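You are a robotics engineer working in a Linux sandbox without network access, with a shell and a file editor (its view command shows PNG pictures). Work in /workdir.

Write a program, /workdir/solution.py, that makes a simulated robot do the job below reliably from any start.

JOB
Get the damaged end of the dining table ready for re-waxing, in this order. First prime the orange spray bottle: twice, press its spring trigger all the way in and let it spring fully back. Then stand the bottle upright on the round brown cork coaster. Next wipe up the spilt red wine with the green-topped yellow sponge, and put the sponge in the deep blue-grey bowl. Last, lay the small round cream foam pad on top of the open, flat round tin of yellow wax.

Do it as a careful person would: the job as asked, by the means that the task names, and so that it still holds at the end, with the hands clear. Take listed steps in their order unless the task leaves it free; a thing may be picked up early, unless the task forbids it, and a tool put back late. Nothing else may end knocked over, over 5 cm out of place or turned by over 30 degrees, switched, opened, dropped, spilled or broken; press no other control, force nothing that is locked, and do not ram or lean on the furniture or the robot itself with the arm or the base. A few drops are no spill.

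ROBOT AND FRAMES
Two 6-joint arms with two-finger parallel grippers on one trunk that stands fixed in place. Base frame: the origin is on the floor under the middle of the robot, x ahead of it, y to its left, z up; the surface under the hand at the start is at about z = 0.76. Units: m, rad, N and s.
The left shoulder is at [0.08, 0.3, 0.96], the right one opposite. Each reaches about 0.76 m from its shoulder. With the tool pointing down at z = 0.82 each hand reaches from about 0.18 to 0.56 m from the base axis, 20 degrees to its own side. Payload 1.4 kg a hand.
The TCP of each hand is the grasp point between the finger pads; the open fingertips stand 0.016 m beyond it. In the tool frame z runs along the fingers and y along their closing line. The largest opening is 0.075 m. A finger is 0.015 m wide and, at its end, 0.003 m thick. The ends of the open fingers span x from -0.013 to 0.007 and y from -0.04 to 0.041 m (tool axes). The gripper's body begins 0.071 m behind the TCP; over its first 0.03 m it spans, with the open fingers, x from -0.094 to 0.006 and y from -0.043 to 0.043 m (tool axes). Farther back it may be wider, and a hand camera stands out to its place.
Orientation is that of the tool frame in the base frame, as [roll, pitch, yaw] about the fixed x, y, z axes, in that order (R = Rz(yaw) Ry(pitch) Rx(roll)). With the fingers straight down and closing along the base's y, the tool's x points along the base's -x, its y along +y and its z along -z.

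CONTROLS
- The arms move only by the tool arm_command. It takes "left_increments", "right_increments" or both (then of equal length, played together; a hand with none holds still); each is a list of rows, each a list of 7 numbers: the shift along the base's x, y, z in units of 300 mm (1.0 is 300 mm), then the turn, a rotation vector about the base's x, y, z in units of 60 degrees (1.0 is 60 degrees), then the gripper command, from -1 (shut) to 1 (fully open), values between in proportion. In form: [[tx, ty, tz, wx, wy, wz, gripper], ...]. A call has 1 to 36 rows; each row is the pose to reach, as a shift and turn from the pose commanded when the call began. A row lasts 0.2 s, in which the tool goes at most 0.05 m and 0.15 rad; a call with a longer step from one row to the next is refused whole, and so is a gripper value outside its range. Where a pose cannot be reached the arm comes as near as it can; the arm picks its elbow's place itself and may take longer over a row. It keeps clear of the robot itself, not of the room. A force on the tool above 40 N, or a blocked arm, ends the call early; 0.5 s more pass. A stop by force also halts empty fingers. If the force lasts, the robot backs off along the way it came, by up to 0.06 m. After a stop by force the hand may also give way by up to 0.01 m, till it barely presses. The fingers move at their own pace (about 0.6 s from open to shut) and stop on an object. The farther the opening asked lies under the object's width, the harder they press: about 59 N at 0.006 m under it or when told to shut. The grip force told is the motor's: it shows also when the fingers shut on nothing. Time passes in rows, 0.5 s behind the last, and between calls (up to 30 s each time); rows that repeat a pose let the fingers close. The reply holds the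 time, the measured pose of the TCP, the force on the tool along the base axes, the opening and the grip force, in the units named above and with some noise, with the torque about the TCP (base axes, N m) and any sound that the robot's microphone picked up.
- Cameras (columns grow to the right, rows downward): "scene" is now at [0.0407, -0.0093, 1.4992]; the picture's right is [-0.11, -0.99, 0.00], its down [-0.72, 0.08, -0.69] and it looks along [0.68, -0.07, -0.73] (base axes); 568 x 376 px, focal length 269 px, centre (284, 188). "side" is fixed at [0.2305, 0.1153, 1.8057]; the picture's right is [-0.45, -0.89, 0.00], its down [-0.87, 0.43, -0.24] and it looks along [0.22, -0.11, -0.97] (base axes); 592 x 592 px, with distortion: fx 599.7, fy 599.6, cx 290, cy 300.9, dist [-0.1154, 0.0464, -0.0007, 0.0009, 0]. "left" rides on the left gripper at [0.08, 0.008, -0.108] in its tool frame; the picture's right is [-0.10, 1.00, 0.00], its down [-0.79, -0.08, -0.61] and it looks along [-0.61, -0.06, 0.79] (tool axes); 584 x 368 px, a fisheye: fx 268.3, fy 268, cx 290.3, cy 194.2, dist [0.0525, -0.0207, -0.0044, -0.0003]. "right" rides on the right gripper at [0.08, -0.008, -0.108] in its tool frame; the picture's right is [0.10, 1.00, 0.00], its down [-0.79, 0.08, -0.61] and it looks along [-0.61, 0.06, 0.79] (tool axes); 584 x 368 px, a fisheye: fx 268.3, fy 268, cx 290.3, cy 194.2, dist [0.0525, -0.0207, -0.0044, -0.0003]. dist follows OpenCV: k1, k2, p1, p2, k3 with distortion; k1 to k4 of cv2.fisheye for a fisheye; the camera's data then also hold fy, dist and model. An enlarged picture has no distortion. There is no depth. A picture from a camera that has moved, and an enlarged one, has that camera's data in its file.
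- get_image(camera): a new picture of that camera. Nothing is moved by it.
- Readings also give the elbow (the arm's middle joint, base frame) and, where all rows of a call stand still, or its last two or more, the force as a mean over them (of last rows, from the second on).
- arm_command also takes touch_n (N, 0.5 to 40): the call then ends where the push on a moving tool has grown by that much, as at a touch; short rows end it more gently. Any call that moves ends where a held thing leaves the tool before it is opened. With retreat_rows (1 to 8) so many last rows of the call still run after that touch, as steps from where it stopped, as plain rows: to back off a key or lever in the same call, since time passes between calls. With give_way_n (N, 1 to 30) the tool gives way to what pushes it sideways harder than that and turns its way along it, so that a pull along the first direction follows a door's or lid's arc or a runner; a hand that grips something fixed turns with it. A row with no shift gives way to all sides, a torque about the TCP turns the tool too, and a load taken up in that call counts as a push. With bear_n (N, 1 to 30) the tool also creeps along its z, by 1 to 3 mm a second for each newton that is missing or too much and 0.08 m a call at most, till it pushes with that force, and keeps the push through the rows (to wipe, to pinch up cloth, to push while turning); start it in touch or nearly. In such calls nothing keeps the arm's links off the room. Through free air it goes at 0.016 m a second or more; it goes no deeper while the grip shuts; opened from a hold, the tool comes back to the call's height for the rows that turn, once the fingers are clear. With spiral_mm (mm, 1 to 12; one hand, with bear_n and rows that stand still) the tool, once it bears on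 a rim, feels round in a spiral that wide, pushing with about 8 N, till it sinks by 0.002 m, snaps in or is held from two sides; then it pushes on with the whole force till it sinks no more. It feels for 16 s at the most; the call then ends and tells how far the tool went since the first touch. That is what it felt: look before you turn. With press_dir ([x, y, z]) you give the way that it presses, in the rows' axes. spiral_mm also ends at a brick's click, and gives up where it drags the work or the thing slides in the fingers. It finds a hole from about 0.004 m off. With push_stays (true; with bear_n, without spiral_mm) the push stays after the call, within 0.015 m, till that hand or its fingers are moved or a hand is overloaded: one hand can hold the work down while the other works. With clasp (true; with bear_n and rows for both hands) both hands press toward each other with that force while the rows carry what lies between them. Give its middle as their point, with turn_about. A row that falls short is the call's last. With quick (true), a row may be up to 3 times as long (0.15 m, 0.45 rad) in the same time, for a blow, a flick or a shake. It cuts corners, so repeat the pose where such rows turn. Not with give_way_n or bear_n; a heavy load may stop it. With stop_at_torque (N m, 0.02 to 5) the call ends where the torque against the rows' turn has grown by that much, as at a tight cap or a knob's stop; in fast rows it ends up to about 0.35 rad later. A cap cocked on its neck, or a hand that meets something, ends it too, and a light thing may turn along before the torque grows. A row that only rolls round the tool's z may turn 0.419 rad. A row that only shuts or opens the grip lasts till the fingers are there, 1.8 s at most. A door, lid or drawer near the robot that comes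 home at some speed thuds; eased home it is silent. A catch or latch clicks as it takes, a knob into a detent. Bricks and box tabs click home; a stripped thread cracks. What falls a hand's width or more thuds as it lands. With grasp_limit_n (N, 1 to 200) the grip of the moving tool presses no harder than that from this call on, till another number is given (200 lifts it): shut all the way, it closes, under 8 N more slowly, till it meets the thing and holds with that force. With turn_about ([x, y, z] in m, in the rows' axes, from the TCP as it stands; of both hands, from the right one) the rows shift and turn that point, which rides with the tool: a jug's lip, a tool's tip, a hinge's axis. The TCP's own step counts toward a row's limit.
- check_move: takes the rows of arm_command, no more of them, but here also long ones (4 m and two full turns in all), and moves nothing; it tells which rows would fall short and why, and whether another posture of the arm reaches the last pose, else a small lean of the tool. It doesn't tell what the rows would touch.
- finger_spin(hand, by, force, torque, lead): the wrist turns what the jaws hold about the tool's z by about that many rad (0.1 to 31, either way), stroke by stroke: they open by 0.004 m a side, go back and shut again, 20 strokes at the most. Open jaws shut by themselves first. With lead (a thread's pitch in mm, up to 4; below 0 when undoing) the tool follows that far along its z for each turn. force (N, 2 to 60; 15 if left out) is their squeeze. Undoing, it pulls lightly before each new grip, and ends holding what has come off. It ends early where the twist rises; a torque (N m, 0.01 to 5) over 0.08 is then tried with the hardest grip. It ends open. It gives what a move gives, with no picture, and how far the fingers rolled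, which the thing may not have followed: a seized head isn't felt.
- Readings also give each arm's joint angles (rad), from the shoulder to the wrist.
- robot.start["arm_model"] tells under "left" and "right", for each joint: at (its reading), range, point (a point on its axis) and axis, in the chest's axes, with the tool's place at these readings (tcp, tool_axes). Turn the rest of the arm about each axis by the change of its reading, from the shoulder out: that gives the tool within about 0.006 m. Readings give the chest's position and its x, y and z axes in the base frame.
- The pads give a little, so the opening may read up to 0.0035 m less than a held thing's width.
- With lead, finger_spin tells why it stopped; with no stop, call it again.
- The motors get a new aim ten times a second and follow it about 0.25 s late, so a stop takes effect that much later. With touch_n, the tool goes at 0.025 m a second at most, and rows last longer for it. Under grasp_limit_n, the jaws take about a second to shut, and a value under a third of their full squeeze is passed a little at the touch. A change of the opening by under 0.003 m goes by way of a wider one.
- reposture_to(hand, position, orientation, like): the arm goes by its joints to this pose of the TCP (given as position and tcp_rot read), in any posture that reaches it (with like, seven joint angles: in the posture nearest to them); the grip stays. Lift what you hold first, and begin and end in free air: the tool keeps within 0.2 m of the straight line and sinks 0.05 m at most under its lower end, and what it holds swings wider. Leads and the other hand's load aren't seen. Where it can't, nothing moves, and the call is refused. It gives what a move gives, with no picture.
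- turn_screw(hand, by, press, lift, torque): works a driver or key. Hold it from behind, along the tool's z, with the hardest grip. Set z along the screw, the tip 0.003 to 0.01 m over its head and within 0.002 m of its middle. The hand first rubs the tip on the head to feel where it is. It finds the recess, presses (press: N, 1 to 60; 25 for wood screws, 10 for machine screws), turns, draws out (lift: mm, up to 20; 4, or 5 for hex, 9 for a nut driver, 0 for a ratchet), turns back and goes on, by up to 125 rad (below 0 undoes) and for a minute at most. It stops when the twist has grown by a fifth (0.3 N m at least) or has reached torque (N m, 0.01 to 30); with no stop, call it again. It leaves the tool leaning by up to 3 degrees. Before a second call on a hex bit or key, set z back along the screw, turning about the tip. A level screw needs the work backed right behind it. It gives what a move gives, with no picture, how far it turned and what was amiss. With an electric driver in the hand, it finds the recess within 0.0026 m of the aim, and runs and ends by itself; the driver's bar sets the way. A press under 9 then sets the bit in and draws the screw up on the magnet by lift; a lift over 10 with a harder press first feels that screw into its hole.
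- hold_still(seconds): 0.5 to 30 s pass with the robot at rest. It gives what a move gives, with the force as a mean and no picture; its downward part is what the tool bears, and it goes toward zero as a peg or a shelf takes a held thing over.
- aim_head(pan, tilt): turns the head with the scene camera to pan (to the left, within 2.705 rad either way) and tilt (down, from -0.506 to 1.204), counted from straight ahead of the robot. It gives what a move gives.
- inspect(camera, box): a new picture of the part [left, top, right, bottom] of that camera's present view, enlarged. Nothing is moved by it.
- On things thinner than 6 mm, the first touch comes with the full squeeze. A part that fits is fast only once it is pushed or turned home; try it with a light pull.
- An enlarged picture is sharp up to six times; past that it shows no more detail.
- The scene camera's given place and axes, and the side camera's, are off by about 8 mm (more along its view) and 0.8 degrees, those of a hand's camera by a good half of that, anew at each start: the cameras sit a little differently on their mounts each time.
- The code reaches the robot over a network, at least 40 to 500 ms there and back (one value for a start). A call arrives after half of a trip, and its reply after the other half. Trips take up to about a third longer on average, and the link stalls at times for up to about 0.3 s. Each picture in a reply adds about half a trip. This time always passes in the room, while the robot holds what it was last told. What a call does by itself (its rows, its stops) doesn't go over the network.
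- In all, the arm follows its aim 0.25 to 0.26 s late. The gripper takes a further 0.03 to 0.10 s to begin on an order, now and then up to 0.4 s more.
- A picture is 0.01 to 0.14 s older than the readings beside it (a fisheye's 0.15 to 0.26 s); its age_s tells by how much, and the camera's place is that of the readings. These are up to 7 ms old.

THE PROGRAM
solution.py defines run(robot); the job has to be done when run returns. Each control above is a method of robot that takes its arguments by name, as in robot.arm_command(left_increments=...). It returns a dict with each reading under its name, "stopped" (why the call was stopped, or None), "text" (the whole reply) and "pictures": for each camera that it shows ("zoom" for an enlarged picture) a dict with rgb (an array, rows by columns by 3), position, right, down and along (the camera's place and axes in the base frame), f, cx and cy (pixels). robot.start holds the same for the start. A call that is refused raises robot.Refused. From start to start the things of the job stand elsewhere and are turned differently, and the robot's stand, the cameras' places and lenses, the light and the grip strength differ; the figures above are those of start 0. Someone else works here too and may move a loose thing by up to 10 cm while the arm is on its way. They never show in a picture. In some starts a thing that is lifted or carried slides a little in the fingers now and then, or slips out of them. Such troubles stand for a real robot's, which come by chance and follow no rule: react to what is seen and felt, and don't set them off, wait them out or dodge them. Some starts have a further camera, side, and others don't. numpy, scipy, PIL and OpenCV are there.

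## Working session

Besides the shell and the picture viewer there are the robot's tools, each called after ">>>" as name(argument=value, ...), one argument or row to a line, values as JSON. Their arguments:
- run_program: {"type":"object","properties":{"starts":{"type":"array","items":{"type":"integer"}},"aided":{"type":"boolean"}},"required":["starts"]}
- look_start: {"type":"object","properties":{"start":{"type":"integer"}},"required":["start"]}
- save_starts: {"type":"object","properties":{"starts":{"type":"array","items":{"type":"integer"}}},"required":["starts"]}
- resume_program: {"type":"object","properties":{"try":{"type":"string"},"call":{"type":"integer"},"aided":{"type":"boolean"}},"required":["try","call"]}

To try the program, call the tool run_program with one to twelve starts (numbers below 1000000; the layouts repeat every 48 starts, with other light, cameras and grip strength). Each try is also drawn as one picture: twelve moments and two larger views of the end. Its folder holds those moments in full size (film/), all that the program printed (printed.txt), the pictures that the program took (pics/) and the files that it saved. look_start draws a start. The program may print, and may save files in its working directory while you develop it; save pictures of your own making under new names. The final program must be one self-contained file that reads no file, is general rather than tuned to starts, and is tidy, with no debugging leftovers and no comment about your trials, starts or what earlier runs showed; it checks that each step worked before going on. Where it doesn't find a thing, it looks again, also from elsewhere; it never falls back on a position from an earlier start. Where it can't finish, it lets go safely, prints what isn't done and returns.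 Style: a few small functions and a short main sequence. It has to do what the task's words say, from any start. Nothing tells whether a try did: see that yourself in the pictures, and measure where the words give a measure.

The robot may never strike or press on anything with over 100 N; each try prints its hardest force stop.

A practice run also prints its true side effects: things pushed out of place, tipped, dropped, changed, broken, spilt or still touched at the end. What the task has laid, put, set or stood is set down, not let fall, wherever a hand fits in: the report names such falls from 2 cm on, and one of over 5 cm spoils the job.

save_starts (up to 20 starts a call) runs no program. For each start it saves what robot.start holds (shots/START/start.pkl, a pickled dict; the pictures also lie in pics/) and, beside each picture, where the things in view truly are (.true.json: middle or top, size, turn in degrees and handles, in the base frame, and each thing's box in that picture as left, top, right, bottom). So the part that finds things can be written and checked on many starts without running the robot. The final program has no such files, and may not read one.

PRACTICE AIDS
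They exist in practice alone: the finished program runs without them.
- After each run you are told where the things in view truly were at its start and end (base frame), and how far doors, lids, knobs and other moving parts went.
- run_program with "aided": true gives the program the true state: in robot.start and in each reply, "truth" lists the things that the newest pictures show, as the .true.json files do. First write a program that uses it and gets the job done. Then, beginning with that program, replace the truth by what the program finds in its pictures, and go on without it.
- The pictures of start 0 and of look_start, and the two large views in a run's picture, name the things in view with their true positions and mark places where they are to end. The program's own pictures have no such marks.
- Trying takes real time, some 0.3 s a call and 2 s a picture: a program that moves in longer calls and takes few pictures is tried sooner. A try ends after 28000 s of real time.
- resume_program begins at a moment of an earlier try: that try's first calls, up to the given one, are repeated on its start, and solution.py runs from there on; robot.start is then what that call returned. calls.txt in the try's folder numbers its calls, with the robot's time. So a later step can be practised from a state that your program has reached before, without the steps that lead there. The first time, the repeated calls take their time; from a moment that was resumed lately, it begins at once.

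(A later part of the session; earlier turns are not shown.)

```bash
cd /workdir && wc -l solution.py && cmp solution.py dev/final_v1.py && sed -n 1,330p solution.py
```

```text
1244 solution.py
"""Ready the table's end for waxing: prime and park the spray bottle, wipe up the wine, lay the pad on the wax."""
import contextlib
import copy
import itertools
import re

import cv2
import numpy as np
from scipy import ndimage
from scipy.optimize import least_squares
from scipy.spatial import cKDTree
from scipy.spatial.transform import Rotation

TABLE = 0.76
OPEN = 0.075


class Trouble(Exception):
    """A step did not work out; it may be tried again."""


# ---------------------------------------------------------------- poses (4 x 4 matrices, or stacks of them)

def pose(place=(0, 0, 0), axes=np.eye(3)):
    T = np.zeros(np.broadcast_shapes(np.shape(place)[:-1], np.shape(axes)[:-2]) + (4, 4))
    T[..., :3, :3], T[..., :3, 3], T[..., 3, 3] = axes, place, 1
    return T


def shift(x=0.0, y=0.0, z=0.0):
    return pose(np.stack(np.broadcast_arrays(x, y, z), -1))


def turn(axis, angle):
    return pose(axes=Rotation.from_rotvec(np.multiply.outer(angle, np.eye(3)["xyz".index(axis)])).as_matrix())


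def nudge(six):
    return pose(six[:3], cv2.Rodrigues(np.array(six[3:], float))[0])


def carry(T, points):
    return np.asarray(points) @ T[:3, :3].T + T[:3, 3]


def between(A, B):
    """Shift and rotation vector, in base axes, that lead from pose A to pose B."""
    spin = Rotation.from_matrix(B[..., :3, :3] @ np.swapaxes(A[..., :3, :3], -1, -2))
    return B[..., :3, 3] - A[..., :3, 3], spin.as_rotvec()


def length(vectors):
    return np.linalg.norm(vectors, axis=-1)


inverse = np.linalg.inv


# ---------------------------------------------------------------- the things: coloured convex parts, origin at the foot

def rings(*levels):
    """Points on level rings (z, radius) or ovals (z, half length, half width)."""
    a = np.arange(36) * np.pi / 18
    return np.vstack([np.c_[radii[0] * np.cos(a), radii[-1] * np.sin(a), 0 * a + z] for z, *radii in levels]) / 1000


def slab(half_width, *profile):
    return np.array([(x, y, z) for x, z in profile for y in (-half_width, half_width)]) / 1000


FINGER_FACE = [("any", [(0, 16), (1.3, 16), (2, 14.5), (6.2, -12), (0.5, -14)]),
               ("any", [(0.5, -10), (6.2, -12), (22, -50), (2.5, -50)]), ("", [(0, -48), (26, -48), (26, -61), (0, -61)])]


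def fingers(gap):
    """The faces that the fingers turn to the hand's camera."""
    return [(colour, np.array([(6.5, side * (500 * gap + y), z) for y, z in face]) / 1000)
            for colour, face in FINGER_FACE for side in (1, -1)]


def hand_bodies(gap):
    """Convex bodies that cover the fingers and their rail."""
    finger = np.array([(x, 500 * gap + y, z) for z, far, thick in ((17, -6, 3), (-54, -66, 24), (-66, -80, 24))
                       for x in (7, far) for y in (-0.5, thick)]) / 1000
    return finger, finger * (1, -1, 1), slab(max(45, 500 * gap + 24), (7, -59), (7, -100), (-94, -59), (-94, -100))


CORNERS = np.array([(x, y, 0) for x in (-1, 1) for y in (-1, 1)])
COLLAR = np.array([0, 0, 0.175])
TRIGGER = [("orange", slab(6, (31, 201), (39, 201), (46, 178), (38.5, 176))),
           ("orange", slab(6, (38.5, 179), (46, 179), (44.5, 158), (39, 158)))]
SHAPES = {
    "bottle": [("orange", rings((0, 38, 23), (4, 41, 26), (78, 41, 26), (92, 36.5, 24), (136, 14, 14))),
               ("orange", rings((130, 13.3), (165, 13.3))), ("orange", rings((162, 16), (180, 16))),
               ("orange", slab(8, (42, 207), (57, 207), (57, 222), (42, 222))),
               ("white", slab(12, (43, 205), (43, 225), (-24, 220), (-32, 215), (-38, 196), (-17, 191), (12, 194))),
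               ("white", slab(12, (-38, 197), (-40, 183), (-33, 180), (-15, 193)))] + TRIGGER,
    "sponge": [("green", np.vstack([rings((24, 7), (30, 7), (32, 5)) + c * (0.04, 0.025, 0) for c in CORNERS]))],
    "tin": [("wax", rings((22, 44.3)))],
    "coaster": [("cork", rings((6, 50.3)))],
    "pad": [("cream", rings((21, 32.7), (24, 28.7))), ("flank", rings((0, 28.7), (3, 32.6), (21.5, 32.4)))],
    "bowl": [("grey", rings((0, 36), (12, 50), (25, 62), (40, 71), (60, 75.5), (85, 80)))],
}
LOAD_BALLS = {"bottle": np.array([(x, 0, z, 27) for x in (-15, 15) for z in (20, 65)] + [(0, 0, 120, 25), (30, 0, 200, 27), (-15, 0, 200, 27)]) / 1000,
              "sponge": np.array([(x, y, 16, 17) for x in (-31, 0, 31) for y in (-16, 16)]) / 1000,
              "pad": np.c_[rings((12, 21))[::6], [0.013] * 6]}
HELD_WIDTH = {"bottle": (0.018, 0.033), "sponge": (0.02, 0.068), "pad": (0.02, 0.068)}
WEIGHTS = {"bottle": 4.2, "sponge": 0.2, "pad": 0.1}
HOMES = {"bottle": ("coaster", 0.006), "sponge": ("bowl", 0.021), "pad": ("tin", 0.021)}
BLOBS = {"bottle": ("orange", 0.08, 0.042), "sponge": ("green", 0.03, 0.036), "tin": ("wax", 0.021, 0.043),
         "coaster": ("cork", 0.006, 0.05), "pad": ("cream", 0.022, 0.03), "bowl": ("grey", 0.07, 0.078),
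         "spill": ("not wood", 0, 0.028)}
HEADINGS = {"bottle": 24, "sponge": 12}
SPECKLED = {"coaster": True, "tin": False, "pad": False}
GLARE = (0.7, (0, 0, 248), (180, 90, 255))
COLOURS = {"orange": [(1, (10, 185, 45), (26, 255, 255)), (0.5, (6, 120, 25), (28, 255, 255))],
           "green": [(1, (33, 35, 25), (90, 255, 255)), (0.6, (25, 20, 12), (95, 255, 255))],
           "wax": [(1, (16, 45, 140), (36, 215, 255)), (0.6, (15, 45, 50), (36, 245, 255)), GLARE],
           "cork": [(1, (11, 45, 110), (32, 185, 255)), (0.5, (9, 30, 70), (32, 205, 255)), GLARE],
           "grey": [(1, (0, 0, 45), (180, 50, 245)), (1, (85, 15, 45), (135, 150, 255)), (0.75, (0, 0, 45), (180, 90, 255)),
                    (0.6, (10, 0, 30), (40, 140, 245))],
           "cream": [(1, (0, 0, 170), (180, 80, 255)), (0.8, (11, 0, 110), (180, 150, 255)), (0.5, (0, 0, 110), (180, 150, 255))],
           "white": [(1, (0, 0, 90), (180, 105, 255))], "flank": [(1, (0, 0, 0), (180, 150, 255))],
           "not wood": [(1, (14, 0, 0), (160, 255, 255))], "any": [(1, (0, 0, 0), (180, 255, 255))]}


# ---------------------------------------------------------------- the arm

UPPER_ARM, FOREARM, WRIST, ELBOW_KINK = 0.264, 0.2523, 0.0739, 0.24
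TOOL = np.array([0.044, 0, 0.1665])
JOINT_LOW = np.array([-2.3, -1.45, 0.58, -1.51, -1.42, -2.0])
JOINT_HIGH = np.array([2.3, 2.0, 2.9, 1.51, 1.42, 2.0])
STIFFNESS = np.array([80, 80, 80, 10, 10, 10])
REST = np.array([0, -0.8, 1.95, -0.2, 0, 0])
FINGER_BALLS = np.array([(0, -1, 11, 5), (1, 0, -2, 5), (-13, 0, -2, 5), (0, 4, -20, 6), (-15, 4, -20, 6), (-30, 4, -20, 6),
                         (-3, 9, -38, 9), (-22, 9, -38, 9), (-43, 7, -38, 9), (-5, 12, -55, 12), (-25, 12, -57, 12),
                         (-45, 12, -59, 12), (-68, 10, -62, 12)]) / 1000
HAND_BALLS = np.array([(x, y, -82, 17) for x in (-8, -44, -80) for y in (-28, 0, 28)] + [
    (-44, 0, -115, 36), (-44, 0, -160, 40), (15, 0, -124, 12), (40, 0, -124, 12), (65, 0, -124, 12)]) / 1000
LINK_BALLS = [np.array([(x, 0, z, radius) for x, z, radius in link]) / 1000 for link in (
    [(-35, 0, 40)], [(0, 135, 40), (0, 200, 40), (0, 264, 45)],
    [(-22, 50, 55), (-17, 100, 50), (-12, 140, 45), (-8, 180, 41), (-4, 215, 38), (0, 252, 40)])]


def frames(base, q):
    """Frames of upper arm, forearm, wrist and tool for rows of joint angles."""
    q = np.atleast_2d(q)
    upper = pose(base) @ turn("z", q[:, 0]) @ shift(x=0.02) @ turn("y", q[:, 1])
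    fore = upper @ shift(z=UPPER_ARM) @ turn("y", q[:, 2] - ELBOW_KINK)
    wrist = fore @ shift(z=FOREARM) @ turn("y", q[:, 3] + ELBOW_KINK) @ shift(z=WRIST)
    return upper, fore, wrist, wrist @ turn("x", q[:, 4]) @ turn("z", q[:, 5]) @ pose(TOOL)


def joints(base, tools):
    tools = np.reshape(tools, (-1, 4, 4))
    x, y, z = (tools[:, :3, 3] - tools[:, :3, :3] @ TOOL - base).T
    yaw = np.arctan2(y, x)
    R = turn("z", -yaw) @ tools
    pitch = np.arctan2(R[:, 0, 2], R[:, 2, 2]) % (2 * np.pi)
    out, up = np.hypot(x, y) - 0.02 - WRIST * np.sin(pitch), z - WRIST * np.cos(pitch)
    bend = np.arccos(np.clip((out ** 2 + up ** 2 - UPPER_ARM ** 2 - FOREARM ** 2) / (2 * UPPER_ARM * FOREARM), -1, 1))
    lean = np.arctan2(out, up) - np.arctan2(FOREARM * np.sin(bend), UPPER_ARM + FOREARM * np.cos(bend))
    return np.stack([yaw, lean, bend + ELBOW_KINK, pitch - lean - bend - ELBOW_KINK,
                     -np.arcsin(np.clip(R[:, 1, 2], -1, 1)), np.arctan2(R[:, 1, 0], R[:, 1, 1])], 1)


def wrist_radius(q):
    """How far the wrist stands ahead of the arm's upright axis. Near or behind it, a pose no longer tells the posture."""
    return frames(np.zeros(3), q * [0, 1, 1, 1, 1, 1])[2][:, 0, 3]


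def levers(q, point=(0, 0, 0)):
    """The lever of a weight at a point of the tool about each joint."""
    height = lambda q: frames(np.zeros(3), q)[3][:, 2] @ [*point, 1]
    return np.stack([height(q + change) for change in 0.01 * np.eye(6)], 1) / 0.01 - height(q)[:, None] / 0.01


def joint_room(q):
    return np.minimum(q - JOINT_LOW, JOINT_HIGH - q).min(-1)


def within_limits(q):
    """The nearest posture that the joints allow."""
    short = np.maximum(JOINT_LOW[2] - q[..., 2:3], 0)
    return np.clip(q + short * np.array([0, -0.49, 1, -0.51, 0, 0]), JOINT_LOW + 1e-4, JOINT_HIGH - 1e-4)


def place_balls(poses, balls):
    centres = np.einsum("nij,kj->nki", poses[:, :3, :3], balls[:, :3]) + poses[:, None, :3, 3]
    return np.concatenate([centres, np.broadcast_to(balls[:, 3:], centres.shape[:2] + (1,))], -1)


def eased(count):
    """Fractions of a way that start and end gently."""
    t = np.arange(1, count + 1)[:, None] / count
    return t * t * (3 - 2 * t)


def straight(corners, step):
    """Poses along straight lines from corner to corner, without the first."""
    legs = []
    for start, goal in zip(corners, corners[1:]):
        move, spin = between(start, goal)
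        steps = max(length(move) / step, length(spin) / min(0.14, 6 * step))
        part = eased(1 if steps < 1 else int(1.5 * steps) + 1)
        legs.append(pose(start[:3, 3] + part * move, Rotation.from_rotvec(part * spin).as_matrix() @ start[:3, :3]))
    return np.concatenate(legs)


class Arm:
    def __init__(self, robot, side):
        self.robot, self.side = robot, side
        self.base = np.array([0.06, 0.3 if side == "left" else -0.3, 0.96])
        self.note(robot.start)
        self.aim, self.opening, self.heard, self.stopped = self.tool, self.gap, "", False
        self.mount, self.bias = np.eye(4), np.eye(4)
        self.held = self.grip = self.weight = None

    def note(self, reply):
        read = lambda key: reply[f"{self.side}_{key}"]
        self.tool = pose(read("position"), Rotation.from_euler("xyz", read("tcp_rot")).as_matrix())
        self.q = joints(self.base, self.tool)[0]
        self.gap = read("finger_gap")

    def balls(self, q):
        """Balls (x, y, z, radius) that cover the arm, fingertips first, for each row of joint angles."""
        upper, fore, wrist, tool = frames(self.base, q)
        finger = FINGER_BALLS + [0, self.gap / 2, 0, 0]
        camera = [0.091, 0.03 * self.base[1], -0.122, 0.016]
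        hand = np.vstack([np.hstack([finger, finger * [1, -1, 1, 1]]).reshape(-1, 4), HAND_BALLS, camera])
        parts = zip((tool, wrist, upper, fore), (hand, *LINK_BALLS))
        return np.concatenate([place_balls(*part) for part in parts], 1)

    def load(self, q):
        """Balls that cover the held thing, for each row of joint angles."""
        return place_balls(frames(self.base, q)[3] @ inverse(self.grip), LOAD_BALLS[self.held])

    def posture(self, poses):
        """The joint angles that come nearest to each of the tool poses."""
        return within_limits(joints(self.base, poses))

    def nearest(self, poses):
        return frames(self.base, self.posture(poses))[3]

    def holds(self):
        return self.held is not None and HELD_WIDTH[self.held][0] < self.gap < HELD_WIDTH[self.held][1]

    def send(self, poses, **options):
        """One call. Returns the number of the pose at which it ended and, if that was early, why."""
        move, spin = between(self.aim, poses)
        rows = np.c_[move / 0.3, spin / (np.pi / 3), np.full(len(move), np.clip(2 * self.opening / OPEN - 1, -1, 1))]
        reply = self.robot.arm_command(**{f"{self.side}_increments": rows.tolist()}, **options)
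        self.note(reply)
        self.heard += reply["text"]
        stop = reply["stopped"] or "".join(re.findall("out of reach.*", reply["text"]))
        row = int([*re.findall(r"row (\d+)", stop), len(rows)][0]) - 1
        self.aim = self.tool if reply["stopped"] else [self.aim, *poses][row + (not stop)]
        self.stopped |= bool(stop)
        return row, stop

    def play(self, poses, **options):
        """Go through the poses, or as near to them as the joints allow. A sliding load or a sagging arm is no reason to stop."""
        poses, stops = self.nearest(poses), 0
        while len(poses):
            poses = straight([self.aim, *poses], 0.045)
            row, stop = self.send(poses[:36], **options)
            lag, poses, stops = between(self.tool, poses[row])[0], poses[row + (not stop):], stops + bool(stop)
            if "robot's body" in stop:
                self.send(straight([self.aim, shift(0.03, 0, 0.005) @ self.aim], 0.015))
            if self.held and not self.holds():
                raise Trouble(f"the {self.held} is not held well")
            if stops > 4 or stop and not ("left the tool" in stop or "blocked" in stop and lag[2] > 0.85 * length(lag)):
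                raise Trouble(stop)

    def line(self, goal, step=0.02, **options):
        self.play(straight([self.aim, goal], step), **options)

    def bearing(self, poses):
        """The aims at which the soft joints hold the tool, with its load, in these poses."""
        q = self.posture(poses)
        return frames(self.base, q + self.weight * levers(q, carry(inverse(self.grip), [0, 0, 0.07])) / STIFFNESS)[3]

    def settle(self, goal, within=0.0015, step=0.015, tries=6):
        """The soft joints stop short, so the aim is corrected until the readings meet the goal."""
        for gain in (1, 0.8, 0.8, 0.7, 0.6, 0.6)[:tries]:
            move, spin = between(self.tool, goal)
            if length(move) < within and length(spin) < 0.03:
                break
            spin = spin if gain == 1 else spin * (length(spin) > 0.03)
            self.line(pose(self.aim[:3, 3] + gain * move, Rotation.from_rotvec(spin).as_matrix() @ self.aim[:3, :3]), step)

    def jaws(self, opening, force=200):
        """Open or shut the fingers and wait until they stand still."""
        self.opening = opening
        for _ in range(6):
            before = self.gap
            with contextlib.suppress(Trouble):
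                self.play([self.aim] * 2, grasp_limit_n=force)
            if min(abs(self.gap - before), abs(self.gap - opening) / 3) < 0.0006:
                break


# ---------------------------------------------------------------- pictures

BALL = Rotation.create_group("I").apply([0, 0, 1])


class View:
    """A picture and its camera; mount is the measured correction of the camera's given pose."""

    def __init__(self, picture, mount=np.eye(4)):
        self.rgb = picture["rgb"]
        self.given = pose(picture["position"], np.stack([picture[k] for k in ("right", "down", "along")], 1))
        self.pose = self.given @ mount
        self.focal = np.array([picture["f"], picture.get("fy", picture["f"])])
        self.centre = np.array([picture["cx"], picture["cy"]]) - 0.5
        self.fisheye = np.r_[picture["dist"][::-1], 1] if picture.get("model") == "fisheye" else None
        smooth = cv2.GaussianBlur(self.rgb, (0, 0), 0.8)
        self.hsv, self.lab = cv2.cvtColor(smooth, cv2.COLOR_RGB2HSV), cv2.cvtColor(np.float32(smooth / 255), cv2.COLOR_RGB2Lab)
        self.open = np.pad(np.ones(np.subtract(self.rgb.shape[:2], 8), np.float32), 4)

    def pixels(self, points):
        local = (np.asarray(points) - self.pose[:3, 3]) @ self.pose[:3, :3]
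        if self.fisheye is None:
            return self.centre + self.focal * local[..., :2] / np.maximum(local[..., 2:], 0.01)
        off = length(local[..., :2])[..., None] + 1e-9
        angle = np.minimum(np.arctan2(off, local[..., 2:]), 1.5)
        return self.centre + self.focal * local[..., :2] / off * angle * np.polyval(self.fisheye, angle ** 2)

    def rays(self, pixels):
```

```bash
cd /workdir && sed -n 330,680p solution.py
```

```text
    def rays(self, pixels):
        """Directions, in the camera's axes, of pixels of an undistorted picture."""
        flat = (np.asarray(pixels) - self.centre) / self.focal
        return np.concatenate([flat, np.ones_like(flat[..., :1])], -1)

    def colours(self, points):
        return sample(self.rgb, self.pixels(points))

    def mask(self, colour):
        """For each pixel, the weight of the colour's best range (hue, saturation, value) that it lies in."""
        return np.float32(np.max([weight / 255 * cv2.inRange(self.hsv, low, high) for weight, low, high in COLOURS[colour]], 0))

    def hide(self, points, margin=2):
        """Mark what lies behind a convex body as unseen."""
        if carry(inverse(self.pose), points)[:, 2].max() > 0:
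            hull = cv2.convexHull(np.int32(np.clip(self.pixels(points), -2e4, 2e4)))
            cv2.fillConvexPoly(self.open, hull, 0)
            cv2.polylines(self.open, [hull], True, 0, 2 * margin)

    def hide_balls(self, balls):
        for ball in balls[carry(inverse(self.pose), balls[:, :3])[:, 2] > balls[:, 3]]:
            self.hide(ball[:3] + ball[3] * BALL)


def skin(balls):
    return (balls[:, None, :3] + balls[:, None, 3:] * BALL).reshape(-1, 3)


def sample(image, pixels):
    return cv2.remap(image, pixels.astype(np.float32), None, cv2.INTER_LINEAR)


def on_level(camera, rays, z=TABLE):
    rays = rays @ camera[:3, :3].T
    return camera[:3, 3] + rays * (z - camera[2, 3]) / rays[..., 2:]


def level_grid(middle, half, step, z=TABLE):
    """Points of a level square, laid out as a picture from above with the robot at its lower edge."""
    steps = np.arange(half, -half, -step)
    return np.stack(np.broadcast_arrays(middle[0] + steps[:, None], middle[1] + steps, z), -1)


# ---------------------------------------------------------------- what views from several head poses tell

def calibrate_head(views, middle):
    """The correction of the head camera's pose under which all views agree on the grain of the table."""
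    grid = level_grid(middle, 0.5, 0.002)
    sift = cv2.SIFT_create(contrastThreshold=0.004, edgeThreshold=12)
    marks, pairs = [], []
    for view in views:
        grey = cv2.cvtColor(view.colours(grid), cv2.COLOR_RGB2GRAY)
        keys, looks = sift.detectAndCompute(np.uint8(16 * np.sqrt(grey)), cv2.erode(np.uint8(grey > 0), np.ones((21, 21))))
        marks.append((view, grid[0, 0] - 0.002 * np.array([(k.pt[1], k.pt[0], 0) for k in keys]), looks))
    for (a, spots_a, looks_a), (b, spots_b, looks_b) in itertools.combinations(marks, 2):
        i, j = np.array([(m.queryIdx, m.trainIdx) for m in cv2.BFMatcher(crossCheck=True).match(looks_a, looks_b)]).T
        near = length(spots_a[i] - spots_b[j]) < 0.07
        pairs.append((a.given, a.rays(a.pixels(spots_a[i[near]])), b.given, b.rays(b.pixels(spots_b[j[near]]))))

    def misfit(six):
        out = [six / [8, 8, 12, 14, 14, 14]]
        for A, rays_a, B, rays_b in pairs:
            gap = on_level(A @ nudge(six), rays_a) - on_level(B @ nudge(six), rays_b)
            x, y = (A[:2, 3] - B[:2, 3]) / length(A[:2, 3] - B[:2, 3])
            out.append((gap[:, :2] @ [[x, -y], [y, x]]).ravel())
        return np.concatenate(out)

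    six = np.zeros(6)
    for scale in (0.01, 0.002, 0.0006):
        six = least_squares(misfit, six, loss="cauchy", f_scale=scale).x
    return nudge(six)


def agreement(views, points):
    """How well the views agree on the fine pattern at each point of a level grid."""
    blur = lambda image, width: cv2.GaussianBlur(image, (0, 0), width)
    patterns, seen = [], []
    for view in views:
        pixels = view.pixels(points)
        image = np.sqrt(np.float32(sample(view.rgb, pixels)))
        seen.append(blur(sample(view.open, pixels), 2.5) > 0.97)
        patterns.append((blur(image, 0.6) - blur(image, 2.5)) * seen[-1][..., None])
    own = sum(pattern ** 2 for pattern in patterns).sum(-1)
    shared = (sum(patterns) ** 2).sum(-1) - own
    count = np.float32(sum(seen))
    return blur(shared, 2) / (blur(own * (count - 1), 2) + 0.05) * (count > 2)


def measure_relief(views, middle):
    """The table's outline, and points on what stands above it: each line of sight ends at the height where the views agree best."""
    ground = level_grid(middle, 0.66, 0.003)
    eye = np.mean([view.pose[:3, 3] for view in views], 0)
    raised = lambda height: ground + (eye - ground) * height / (eye[2] - TABLE)
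    heights = np.r_[-0.76, -0.5, -0.3, -0.2, -0.1, -0.05, np.arange(-0.02, 0.305, 0.01), 0.33, 0.37, 0.42]
    scores = np.array([agreement(views, raised(height)) for height in heights])
    level, _ = ndimage.label(ndimage.binary_opening(abs(heights[ndimage.uniform_filter(scores, (1, 9, 9)).argmax(0)]) < 0.015, iterations=3))
    table = ground[(level > 0) & (np.bincount(level.ravel())[level] > 1000)]
    above = (heights > 0.015) & (heights < 0.305)
    best = scores[above].max(0)
    sure = ndimage.binary_opening((best > 0.6) & (1 - best < 0.6 * (1 - scores[~above].max(0))))
    tops = raised(heights[scores.argmax(0)][..., None])[sure]
    return cv2.convexHull(np.float32(table[:, :2])), tops[cKDTree(tops).query(tops, [25])[0][:, 0] < 0.015]


# ---------------------------------------------------------------- fitting a shape's outline to a picture

def outline(view, parts, place, count=260):
    """Points on the shape's silhouette (in its own frame), their outward normals in the picture, and their colours."""
    eye = carry(inverse(place), view.pose[:3, 3])
    sight = np.vstack([points for _, points in parts]).mean(0) - eye
    axes = Rotation.align_vectors([sight], [[0, 0, 1]])[0].as_matrix()
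    flatten = lambda points: np.float32(1000 * (points - eye) @ axes[:, :2] / ((points - eye) @ axes[:, 2:]))
    loops = [points[cv2.convexHull(flatten(points), returnPoints=False)[:, 0]] for _, points in parts]
    hulls = [flatten(loop) for loop in loops]
    spacing = cv2.arcLength(cv2.convexHull(np.vstack(hulls)), True) / count
    screens = [hull for (colour, _), hull in zip(parts, hulls) if colour != "flank"]
    found = []
    for (colour, _), loop, hull in zip(parts, loops, hulls):
        loop = np.vstack([loop, loop[:1]])
        way = np.r_[0, np.cumsum(length(np.diff(flatten(loop), axis=0)))]
        marks = np.arange(spacing / 2, way[-1] - spacing / 4, spacing)
        here, ahead = (np.stack([np.interp(m, way, c) for c in loop.T], 1) for m in (marks, marks + spacing / 4))
        found += [(p, a, colour) for p, a, spot in zip(here, ahead, flatten(here).tolist())
                  if colour and all(cv2.pointPolygonTest(other, spot, False) < 0 for other in screens if other is not hull)]
    points, ahead, colours = map(np.array, zip(*found))
    along = view.pixels(carry(place, ahead)) - view.pixels(carry(place, points))
    return points, along[:, ::-1] * (1, -1) / (length(along)[:, None] + 1e-9), colours


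def edginess(view, spots, normals, colours, width):
    """How much each spot (outline point by trial) looks like the border of something of that colour."""
    normals = normals[:, None]
    step = length(sample(view.lab, spots - width * normals) - sample(view.lab, spots + width * normals))
    inside, outside = np.zeros((2,) + step.shape)
    for colour in set(colours):
        own, mask = colours == colour, view.mask(colour)
        inside[own], outside[own] = (sample(mask, (spots + side * (width + 1.5) * normals)[own]) for side in (-1, 1))
    return np.sqrt(step) * (0.25 + inside) * (1.6 - 0.7 * outside) / 2 * sample(view.open, spots)


def slide(view, parts, place, reach):
    """Score and pose for the best shift of the shape across the line of sight, within reach."""
    points, normals, colours = outline(view, parts, place, 130)
    points = carry(place, points)
    across = Rotation.align_vectors([points.mean(0) - view.pose[:3, 3]], [[0, 0, 1]])[0].as_matrix()[:, :2]
    shifts = np.array(list(itertools.product(np.linspace(-reach, reach, 41), repeat=2))) @ across.T
    trials = view.pixels(points[:, None] + shifts)
    width = max(1.5, length(trials[:, 1] - trials[:, 0]).mean(), np.ptp(trials[:, 0], axis=0).max() / 90)
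    score = np.minimum(edginess(view, trials, normals, colours, width), 5).sum(0)
    score *= (1 - 0.15 * (length(shifts) / reach) ** 2) / (sample(view.open, trials).sum(0) + 0.15 * len(points))
    return score.max(), pose(shifts[score.argmax()]) @ place


def refine(view, parts, slid, guess, spread):
    """Draw the outline onto the edges near it, keeping the pose near the guess by spread (xyz, angles)."""
    points = outline(view, parts, slid)[0]
    middle, spots = pose(carry(guess, points).mean(0)), view.pixels(carry(slid, points))
    placed = lambda x: middle @ nudge(x * spread) @ inverse(middle) @ guess
    seen_at = lambda x: view.pixels(carry(placed(x), points))
    x = least_squares(lambda x: np.r_[(seen_at(x) - spots).ravel() / 20, x], np.zeros(6)).x
    grain = max(1, np.ptp(spots, axis=0).min() / 110)
    for span in np.array([8, 6, 4, 3, 3]) * grain:
        points, normals, colours = outline(view, parts, placed(x))
        offsets = np.linspace(-span, span, 31)
        trials = seen_at(x)[:, None] + offsets[:, None] * normals[:, None]
        edges = edginess(view, trials, normals, colours, 1.0) * (1 - 0.25 * (offsets / span) ** 2)
        spots = trials[np.arange(len(points)), edges.argmax(1)]
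        seen = sample(view.open, trials).min(1) > 0.5
        weights = np.clip(edges.max(1) / 3, 0, 1) * seen
        gaps = lambda x: ((seen_at(x) - spots) * normals).sum(1) / grain
        weights = weights / np.hypot(1, 3 * gaps(x) * grain / span)
        x = least_squares(lambda x: np.r_[gaps(x) * weights / 3, x], x).x
    matched = seen & (abs(gaps(x)) < 1.5) & (edges.max(1) > 1.3)
    return placed(x), matched.sum() / (seen.sum() + 5), seen.mean()


def fit(view, parts, guesses, spread, reach):
    """The shape's pose near one of the guesses, the share of its seen outline that matches, and the share that is seen."""
    trials = sorted(((*slide(view, parts, guess, reach), guess) for guess in guesses), key=lambda trial: -trial[0])
    return max((refine(view, parts, slid, guess, spread) for _, slid, guess in trials[:3]), key=lambda result: result[1])


# ---------------------------------------------------------------- spotting things in a wide picture

def blob_peaks(grid, values, seen, radius, least_seen):
    """Places of the grid where a disc of that radius stands out from its surroundings, best first."""
    step = grid[0, 0, 0] - grid[1, 0, 0]

    def mean_within(size):
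        disc = np.float32(cv2.getStructuringElement(cv2.MORPH_ELLIPSE, (2 * round(size / step) + 1,) * 2))
        total, weight = (cv2.filter2D(layer, -1, disc / disc.sum()) for layer in (values * seen, seen))
        return total / np.maximum(weight, 0.01), abs(weight)

    inner, weight = mean_within(0.9 * radius)
    patch, patch_weight = mean_within(0.014)
    ring = (radius + 0.028) / step * np.exp(2j * np.pi * np.arange(12) / 12)
    outer = np.sort([np.roll(np.where(patch_weight > 0.5, patch, -9), (round(r.real), round(r.imag)), (0, 1)) for r in ring], 0)
    valid = (np.minimum((outer > -9).mean(0), weight) > least_seen) & (outer[-6] > -9)
    score = (inner - outer[-6:].mean(0)) * weight ** 0.3 * valid
    score[np.hypot(grid[..., 0] - 0.06, abs(grid[..., 1]) - 0.3) > 0.86] = 0
    labels, count = ndimage.label((score > 0.97 * ndimage.maximum_filter(score, round(0.08 / step))) & (score > 0.1))
    peaks = [(score[labels == k].max(), grid[labels == k].mean(0)) for k in range(1, count + 1)]
    return [point for _, point in sorted(peaks, key=lambda peak: -peak[0])[:8]]


def spot(view, name, middle, half, step=0.004):
    """Likely places of a thing, by its colour."""
    colour, height, radius = BLOBS[name]
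    grid = level_grid(middle, half, step, TABLE + height)
    pixels = view.pixels(grid)
    seen, coloured = sample(view.open, pixels), sample(view.mask(colour) ** 2, pixels)
    if name == "spill":
        return blob_peaks(grid, wininess(view.colours(grid)), seen * (1 - coloured), radius, 0.7)
    return blob_peaks(grid, coloured, seen, radius, 0.15)


def speckled(view, middle, radius):
    """Whether a level disc has the fine specks of cork."""
    grid = level_grid(middle, radius, 0.001, middle[2])
    shade = cv2.GaussianBlur(np.log(view.colours(grid).sum(-1) + np.float32(30)), (0, 0), 0.7)
    seen = (sample(view.open, view.pixels(grid)) > 0.99) & (length(grid - middle) < radius - 0.007)
    return seen.any() and np.percentile(abs(shade - cv2.GaussianBlur(shade, (0, 0), 3))[seen], 60) > 0.014


def wininess(rgb):
    """Wine darkens the wood and takes most of its green."""
    return np.log(rgb + np.float32(6)) @ np.float32([0.6, -2.3, 1.2])


def wine_in(view, middle):
    """Points of the table around middle, one a square millimetre, that lie in sharp-edged patches of wine."""
    grid = level_grid(middle, 0.09, 0.001)
    level = cv2.medianBlur(wininess(view.colours(grid)), 5)
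    seen = sample(view.open, view.pixels(grid)) > 0.99
    wine = np.zeros_like(seen)
    for limit in np.median(level[seen]) + np.arange(0.15, 0.7, 0.08) if seen.any() else ():
        labels, _ = ndimage.label(ndimage.binary_opening(seen & (level > limit), iterations=2))
        for k in np.setdiff1d(labels, np.r_[0, labels[0], labels[-1], labels[:, 0], labels[:, -1]]):
            depth = ndimage.distance_transform_edt(labels == k) - ndimage.distance_transform_edt(labels != k)
            inner, outer = level[abs(depth - 3) < 1.5], level[(abs(depth + 3) < 1.5) & seen]
            if len(outer) and np.median(inner) - np.percentile(outer, 70) > 0.17:
                wine |= labels == k
    return grid[wine]


def puddle_score(view, wine):
    """A puddle is roundish and has even wood all round it; a shadow clings to what casts it."""
    middle, radius = wine.mean(0), np.sqrt(len(wine) / np.pi)
    ring = middle + rings((0, 1))[:, None] * (radius + np.arange(14, 20)[:, None])
    level = wininess(view.colours(ring)).mean(1)
    seen = sample(view.open, view.pixels(ring)).min(1) > 0.99
    wood = seen & (abs(np.median(wininess(view.colours(wine[None]))) - level - 0.55) < 0.42)
    return np.mean(1000 * length(wine - middle) < radius) ** 3 * wood.sum() / (seen.sum() + 3)


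# ---------------------------------------------------------------- looking

HEAD = (0.04, 0, 1.5)
OVERLOOK = [-0.35, 1.55, 1.45, 0, 0]
PLATE = CORNERS * (0.12, 0.42, 0) + (0.04, 0, 0.893)


class Scene:
    """The robot, what it has seen of the table, and how far the job has got."""

    def __init__(self, robot):
        self.robot = robot
        self.arms = [Arm(robot, "left"), Arm(robot, "right")]
        self.middle = carry(turn("z", robot.start["head pan, tilt"][0]), [0.6, 0, TABLE])
        self.mount = np.eye(4)
        self.table, self.places, self.clutter, self.spill = None, {}, np.zeros((0, 3)), np.zeros((0, 3))
        self.presses = self.wipes = self.failures = 0

    def view(self, camera, box=None):
        """A new picture, with the robot's own body marked as unseen."""
        mount = next((arm.mount for arm in self.arms if arm.side == camera), self.mount)
        reply = self.robot.inspect(camera=camera, box=box) if box else self.robot.get_image(camera=camera)
        view = View(reply["pictures"]["zoom" if box else camera], mount)
        view.camera = camera
        if camera == "scene":
            view.hide(PLATE)
        for arm in self.arms:
            for body in hand_bodies(arm.gap):
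                view.hide(carry(arm.tool, body), 3)
            if arm.side != camera:
                view.hide_balls(arm.balls(arm.q)[0] + [0, 0, 0, 0.006])
            if arm.held:
                view.hide(skin(arm.load(arm.q)[0] + [0, 0, 0, 0.005]))
        return view

    def look_toward(self, point, aside=0.0, tilt=None):
        x, y, z = np.subtract(point, (-0.045, 0, 1.5))
        tilt = tilt or min(np.arctan2(-z, np.hypot(x, y) - 0.08), 1.2)
        self.robot.aim_head(pan=float(np.clip(np.arctan2(y, x) + aside, -2.7, 2.7)), tilt=float(tilt))
        return self.view("scene")

    def close_up(self, wide, point, radius):
        pixels, size = wide.pixels(point + radius * BALL), np.array(wide.rgb.shape[1::-1])
        view = self.view(wide.camera, np.r_[np.clip(pixels.min(0), 0, size - 30), np.clip(pixels.max(0), 30, size)].tolist())
        view.pose = wide.pose @ inverse(wide.given) @ view.given
        return view

    def hide_things(self, view, name):
        """Mark what other things may hide of the named one."""
        screens = set(self.places) - {name, HOMES.get(name, [None])[0], *(arm.held for arm in self.arms)}
        for other in () if name == "bottle" else screens:
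            for _, points in SHAPES[other]:
                view.hide(carry(self.places[other], points), 1 + int(view.focal[0] / 250))
        return view

    def on_table(self, point, margin=-0.12):
        """The outline is that of the part seen, so the table may go on beyond it."""
        return cv2.pointPolygonTest(self.table, point[:2].tolist(), True) > margin

    def level(self, name, point):
        """The height of what a thing seen at this point stands on."""
        support, height = HOMES.get(name, (None, 0))
        return TABLE + height * (support in self.places and length(point[:2] - self.places[support][:2, 3]) < 0.066)

    def keep(self, name, place):
        """Note where a thing is; its own relief no longer counts as clutter."""
        self.places[name] = place
        own = np.vstack([points for _, points in SHAPES[name]])
        off = self.clutter - place[:3, 3]
        self.clutter = self.clutter[(length(off[:, :2]) > length(own[:, :2]).max() + 0.025) | (off[:, 2] > own[:, 2].max() + 0.04)]
        return place


def calibrate_hand(scene, arm):
    """Correct the hand camera's given pose by where it sees the fingers."""
    for swing in (0, 0.5, -0.5):
        arm.play(frames(arm.base, REST + [0, 0, 0, 0, swing, 0])[3][[0, 0, 0]])
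        view = View(scene.robot.get_image(camera=arm.side)["pictures"][arm.side])
        guesses = pose(np.outer(np.linspace(-0.02, 0.02, 9), view.pose[:3, 2])) @ arm.tool
        seen, match, _ = fit(view, fingers(arm.gap), guesses, [0.008] * 3 + [0.012] * 3, 0.018)
        if match > 0.6:
            arm.mount = inverse(view.pose) @ arm.tool @ inverse(seen) @ view.pose
            return


def survey(scene):
    """Raise the arms out of sight, calibrate the cameras and map the table."""
    for arm in scene.arms:
        arm.jaws(0.025, 10)
        arm.line(shift(z=max(0, TABLE + 0.29 - arm.aim[2, 3])) @ arm.aim)
        arm.play(frames(arm.base, joint_path([arm.q, REST]))[3])
        arm.jaws(OPEN)
        calibrate_hand(scene, arm)
    wide = scene.look_toward(scene.middle)
    likely = [point for name in SHAPES for point in spot(wide, name, scene.middle, 0.7)[:1]]
    scene.middle = np.r_[np.median(likely + [scene.middle], 0)[:2], TABLE]
```

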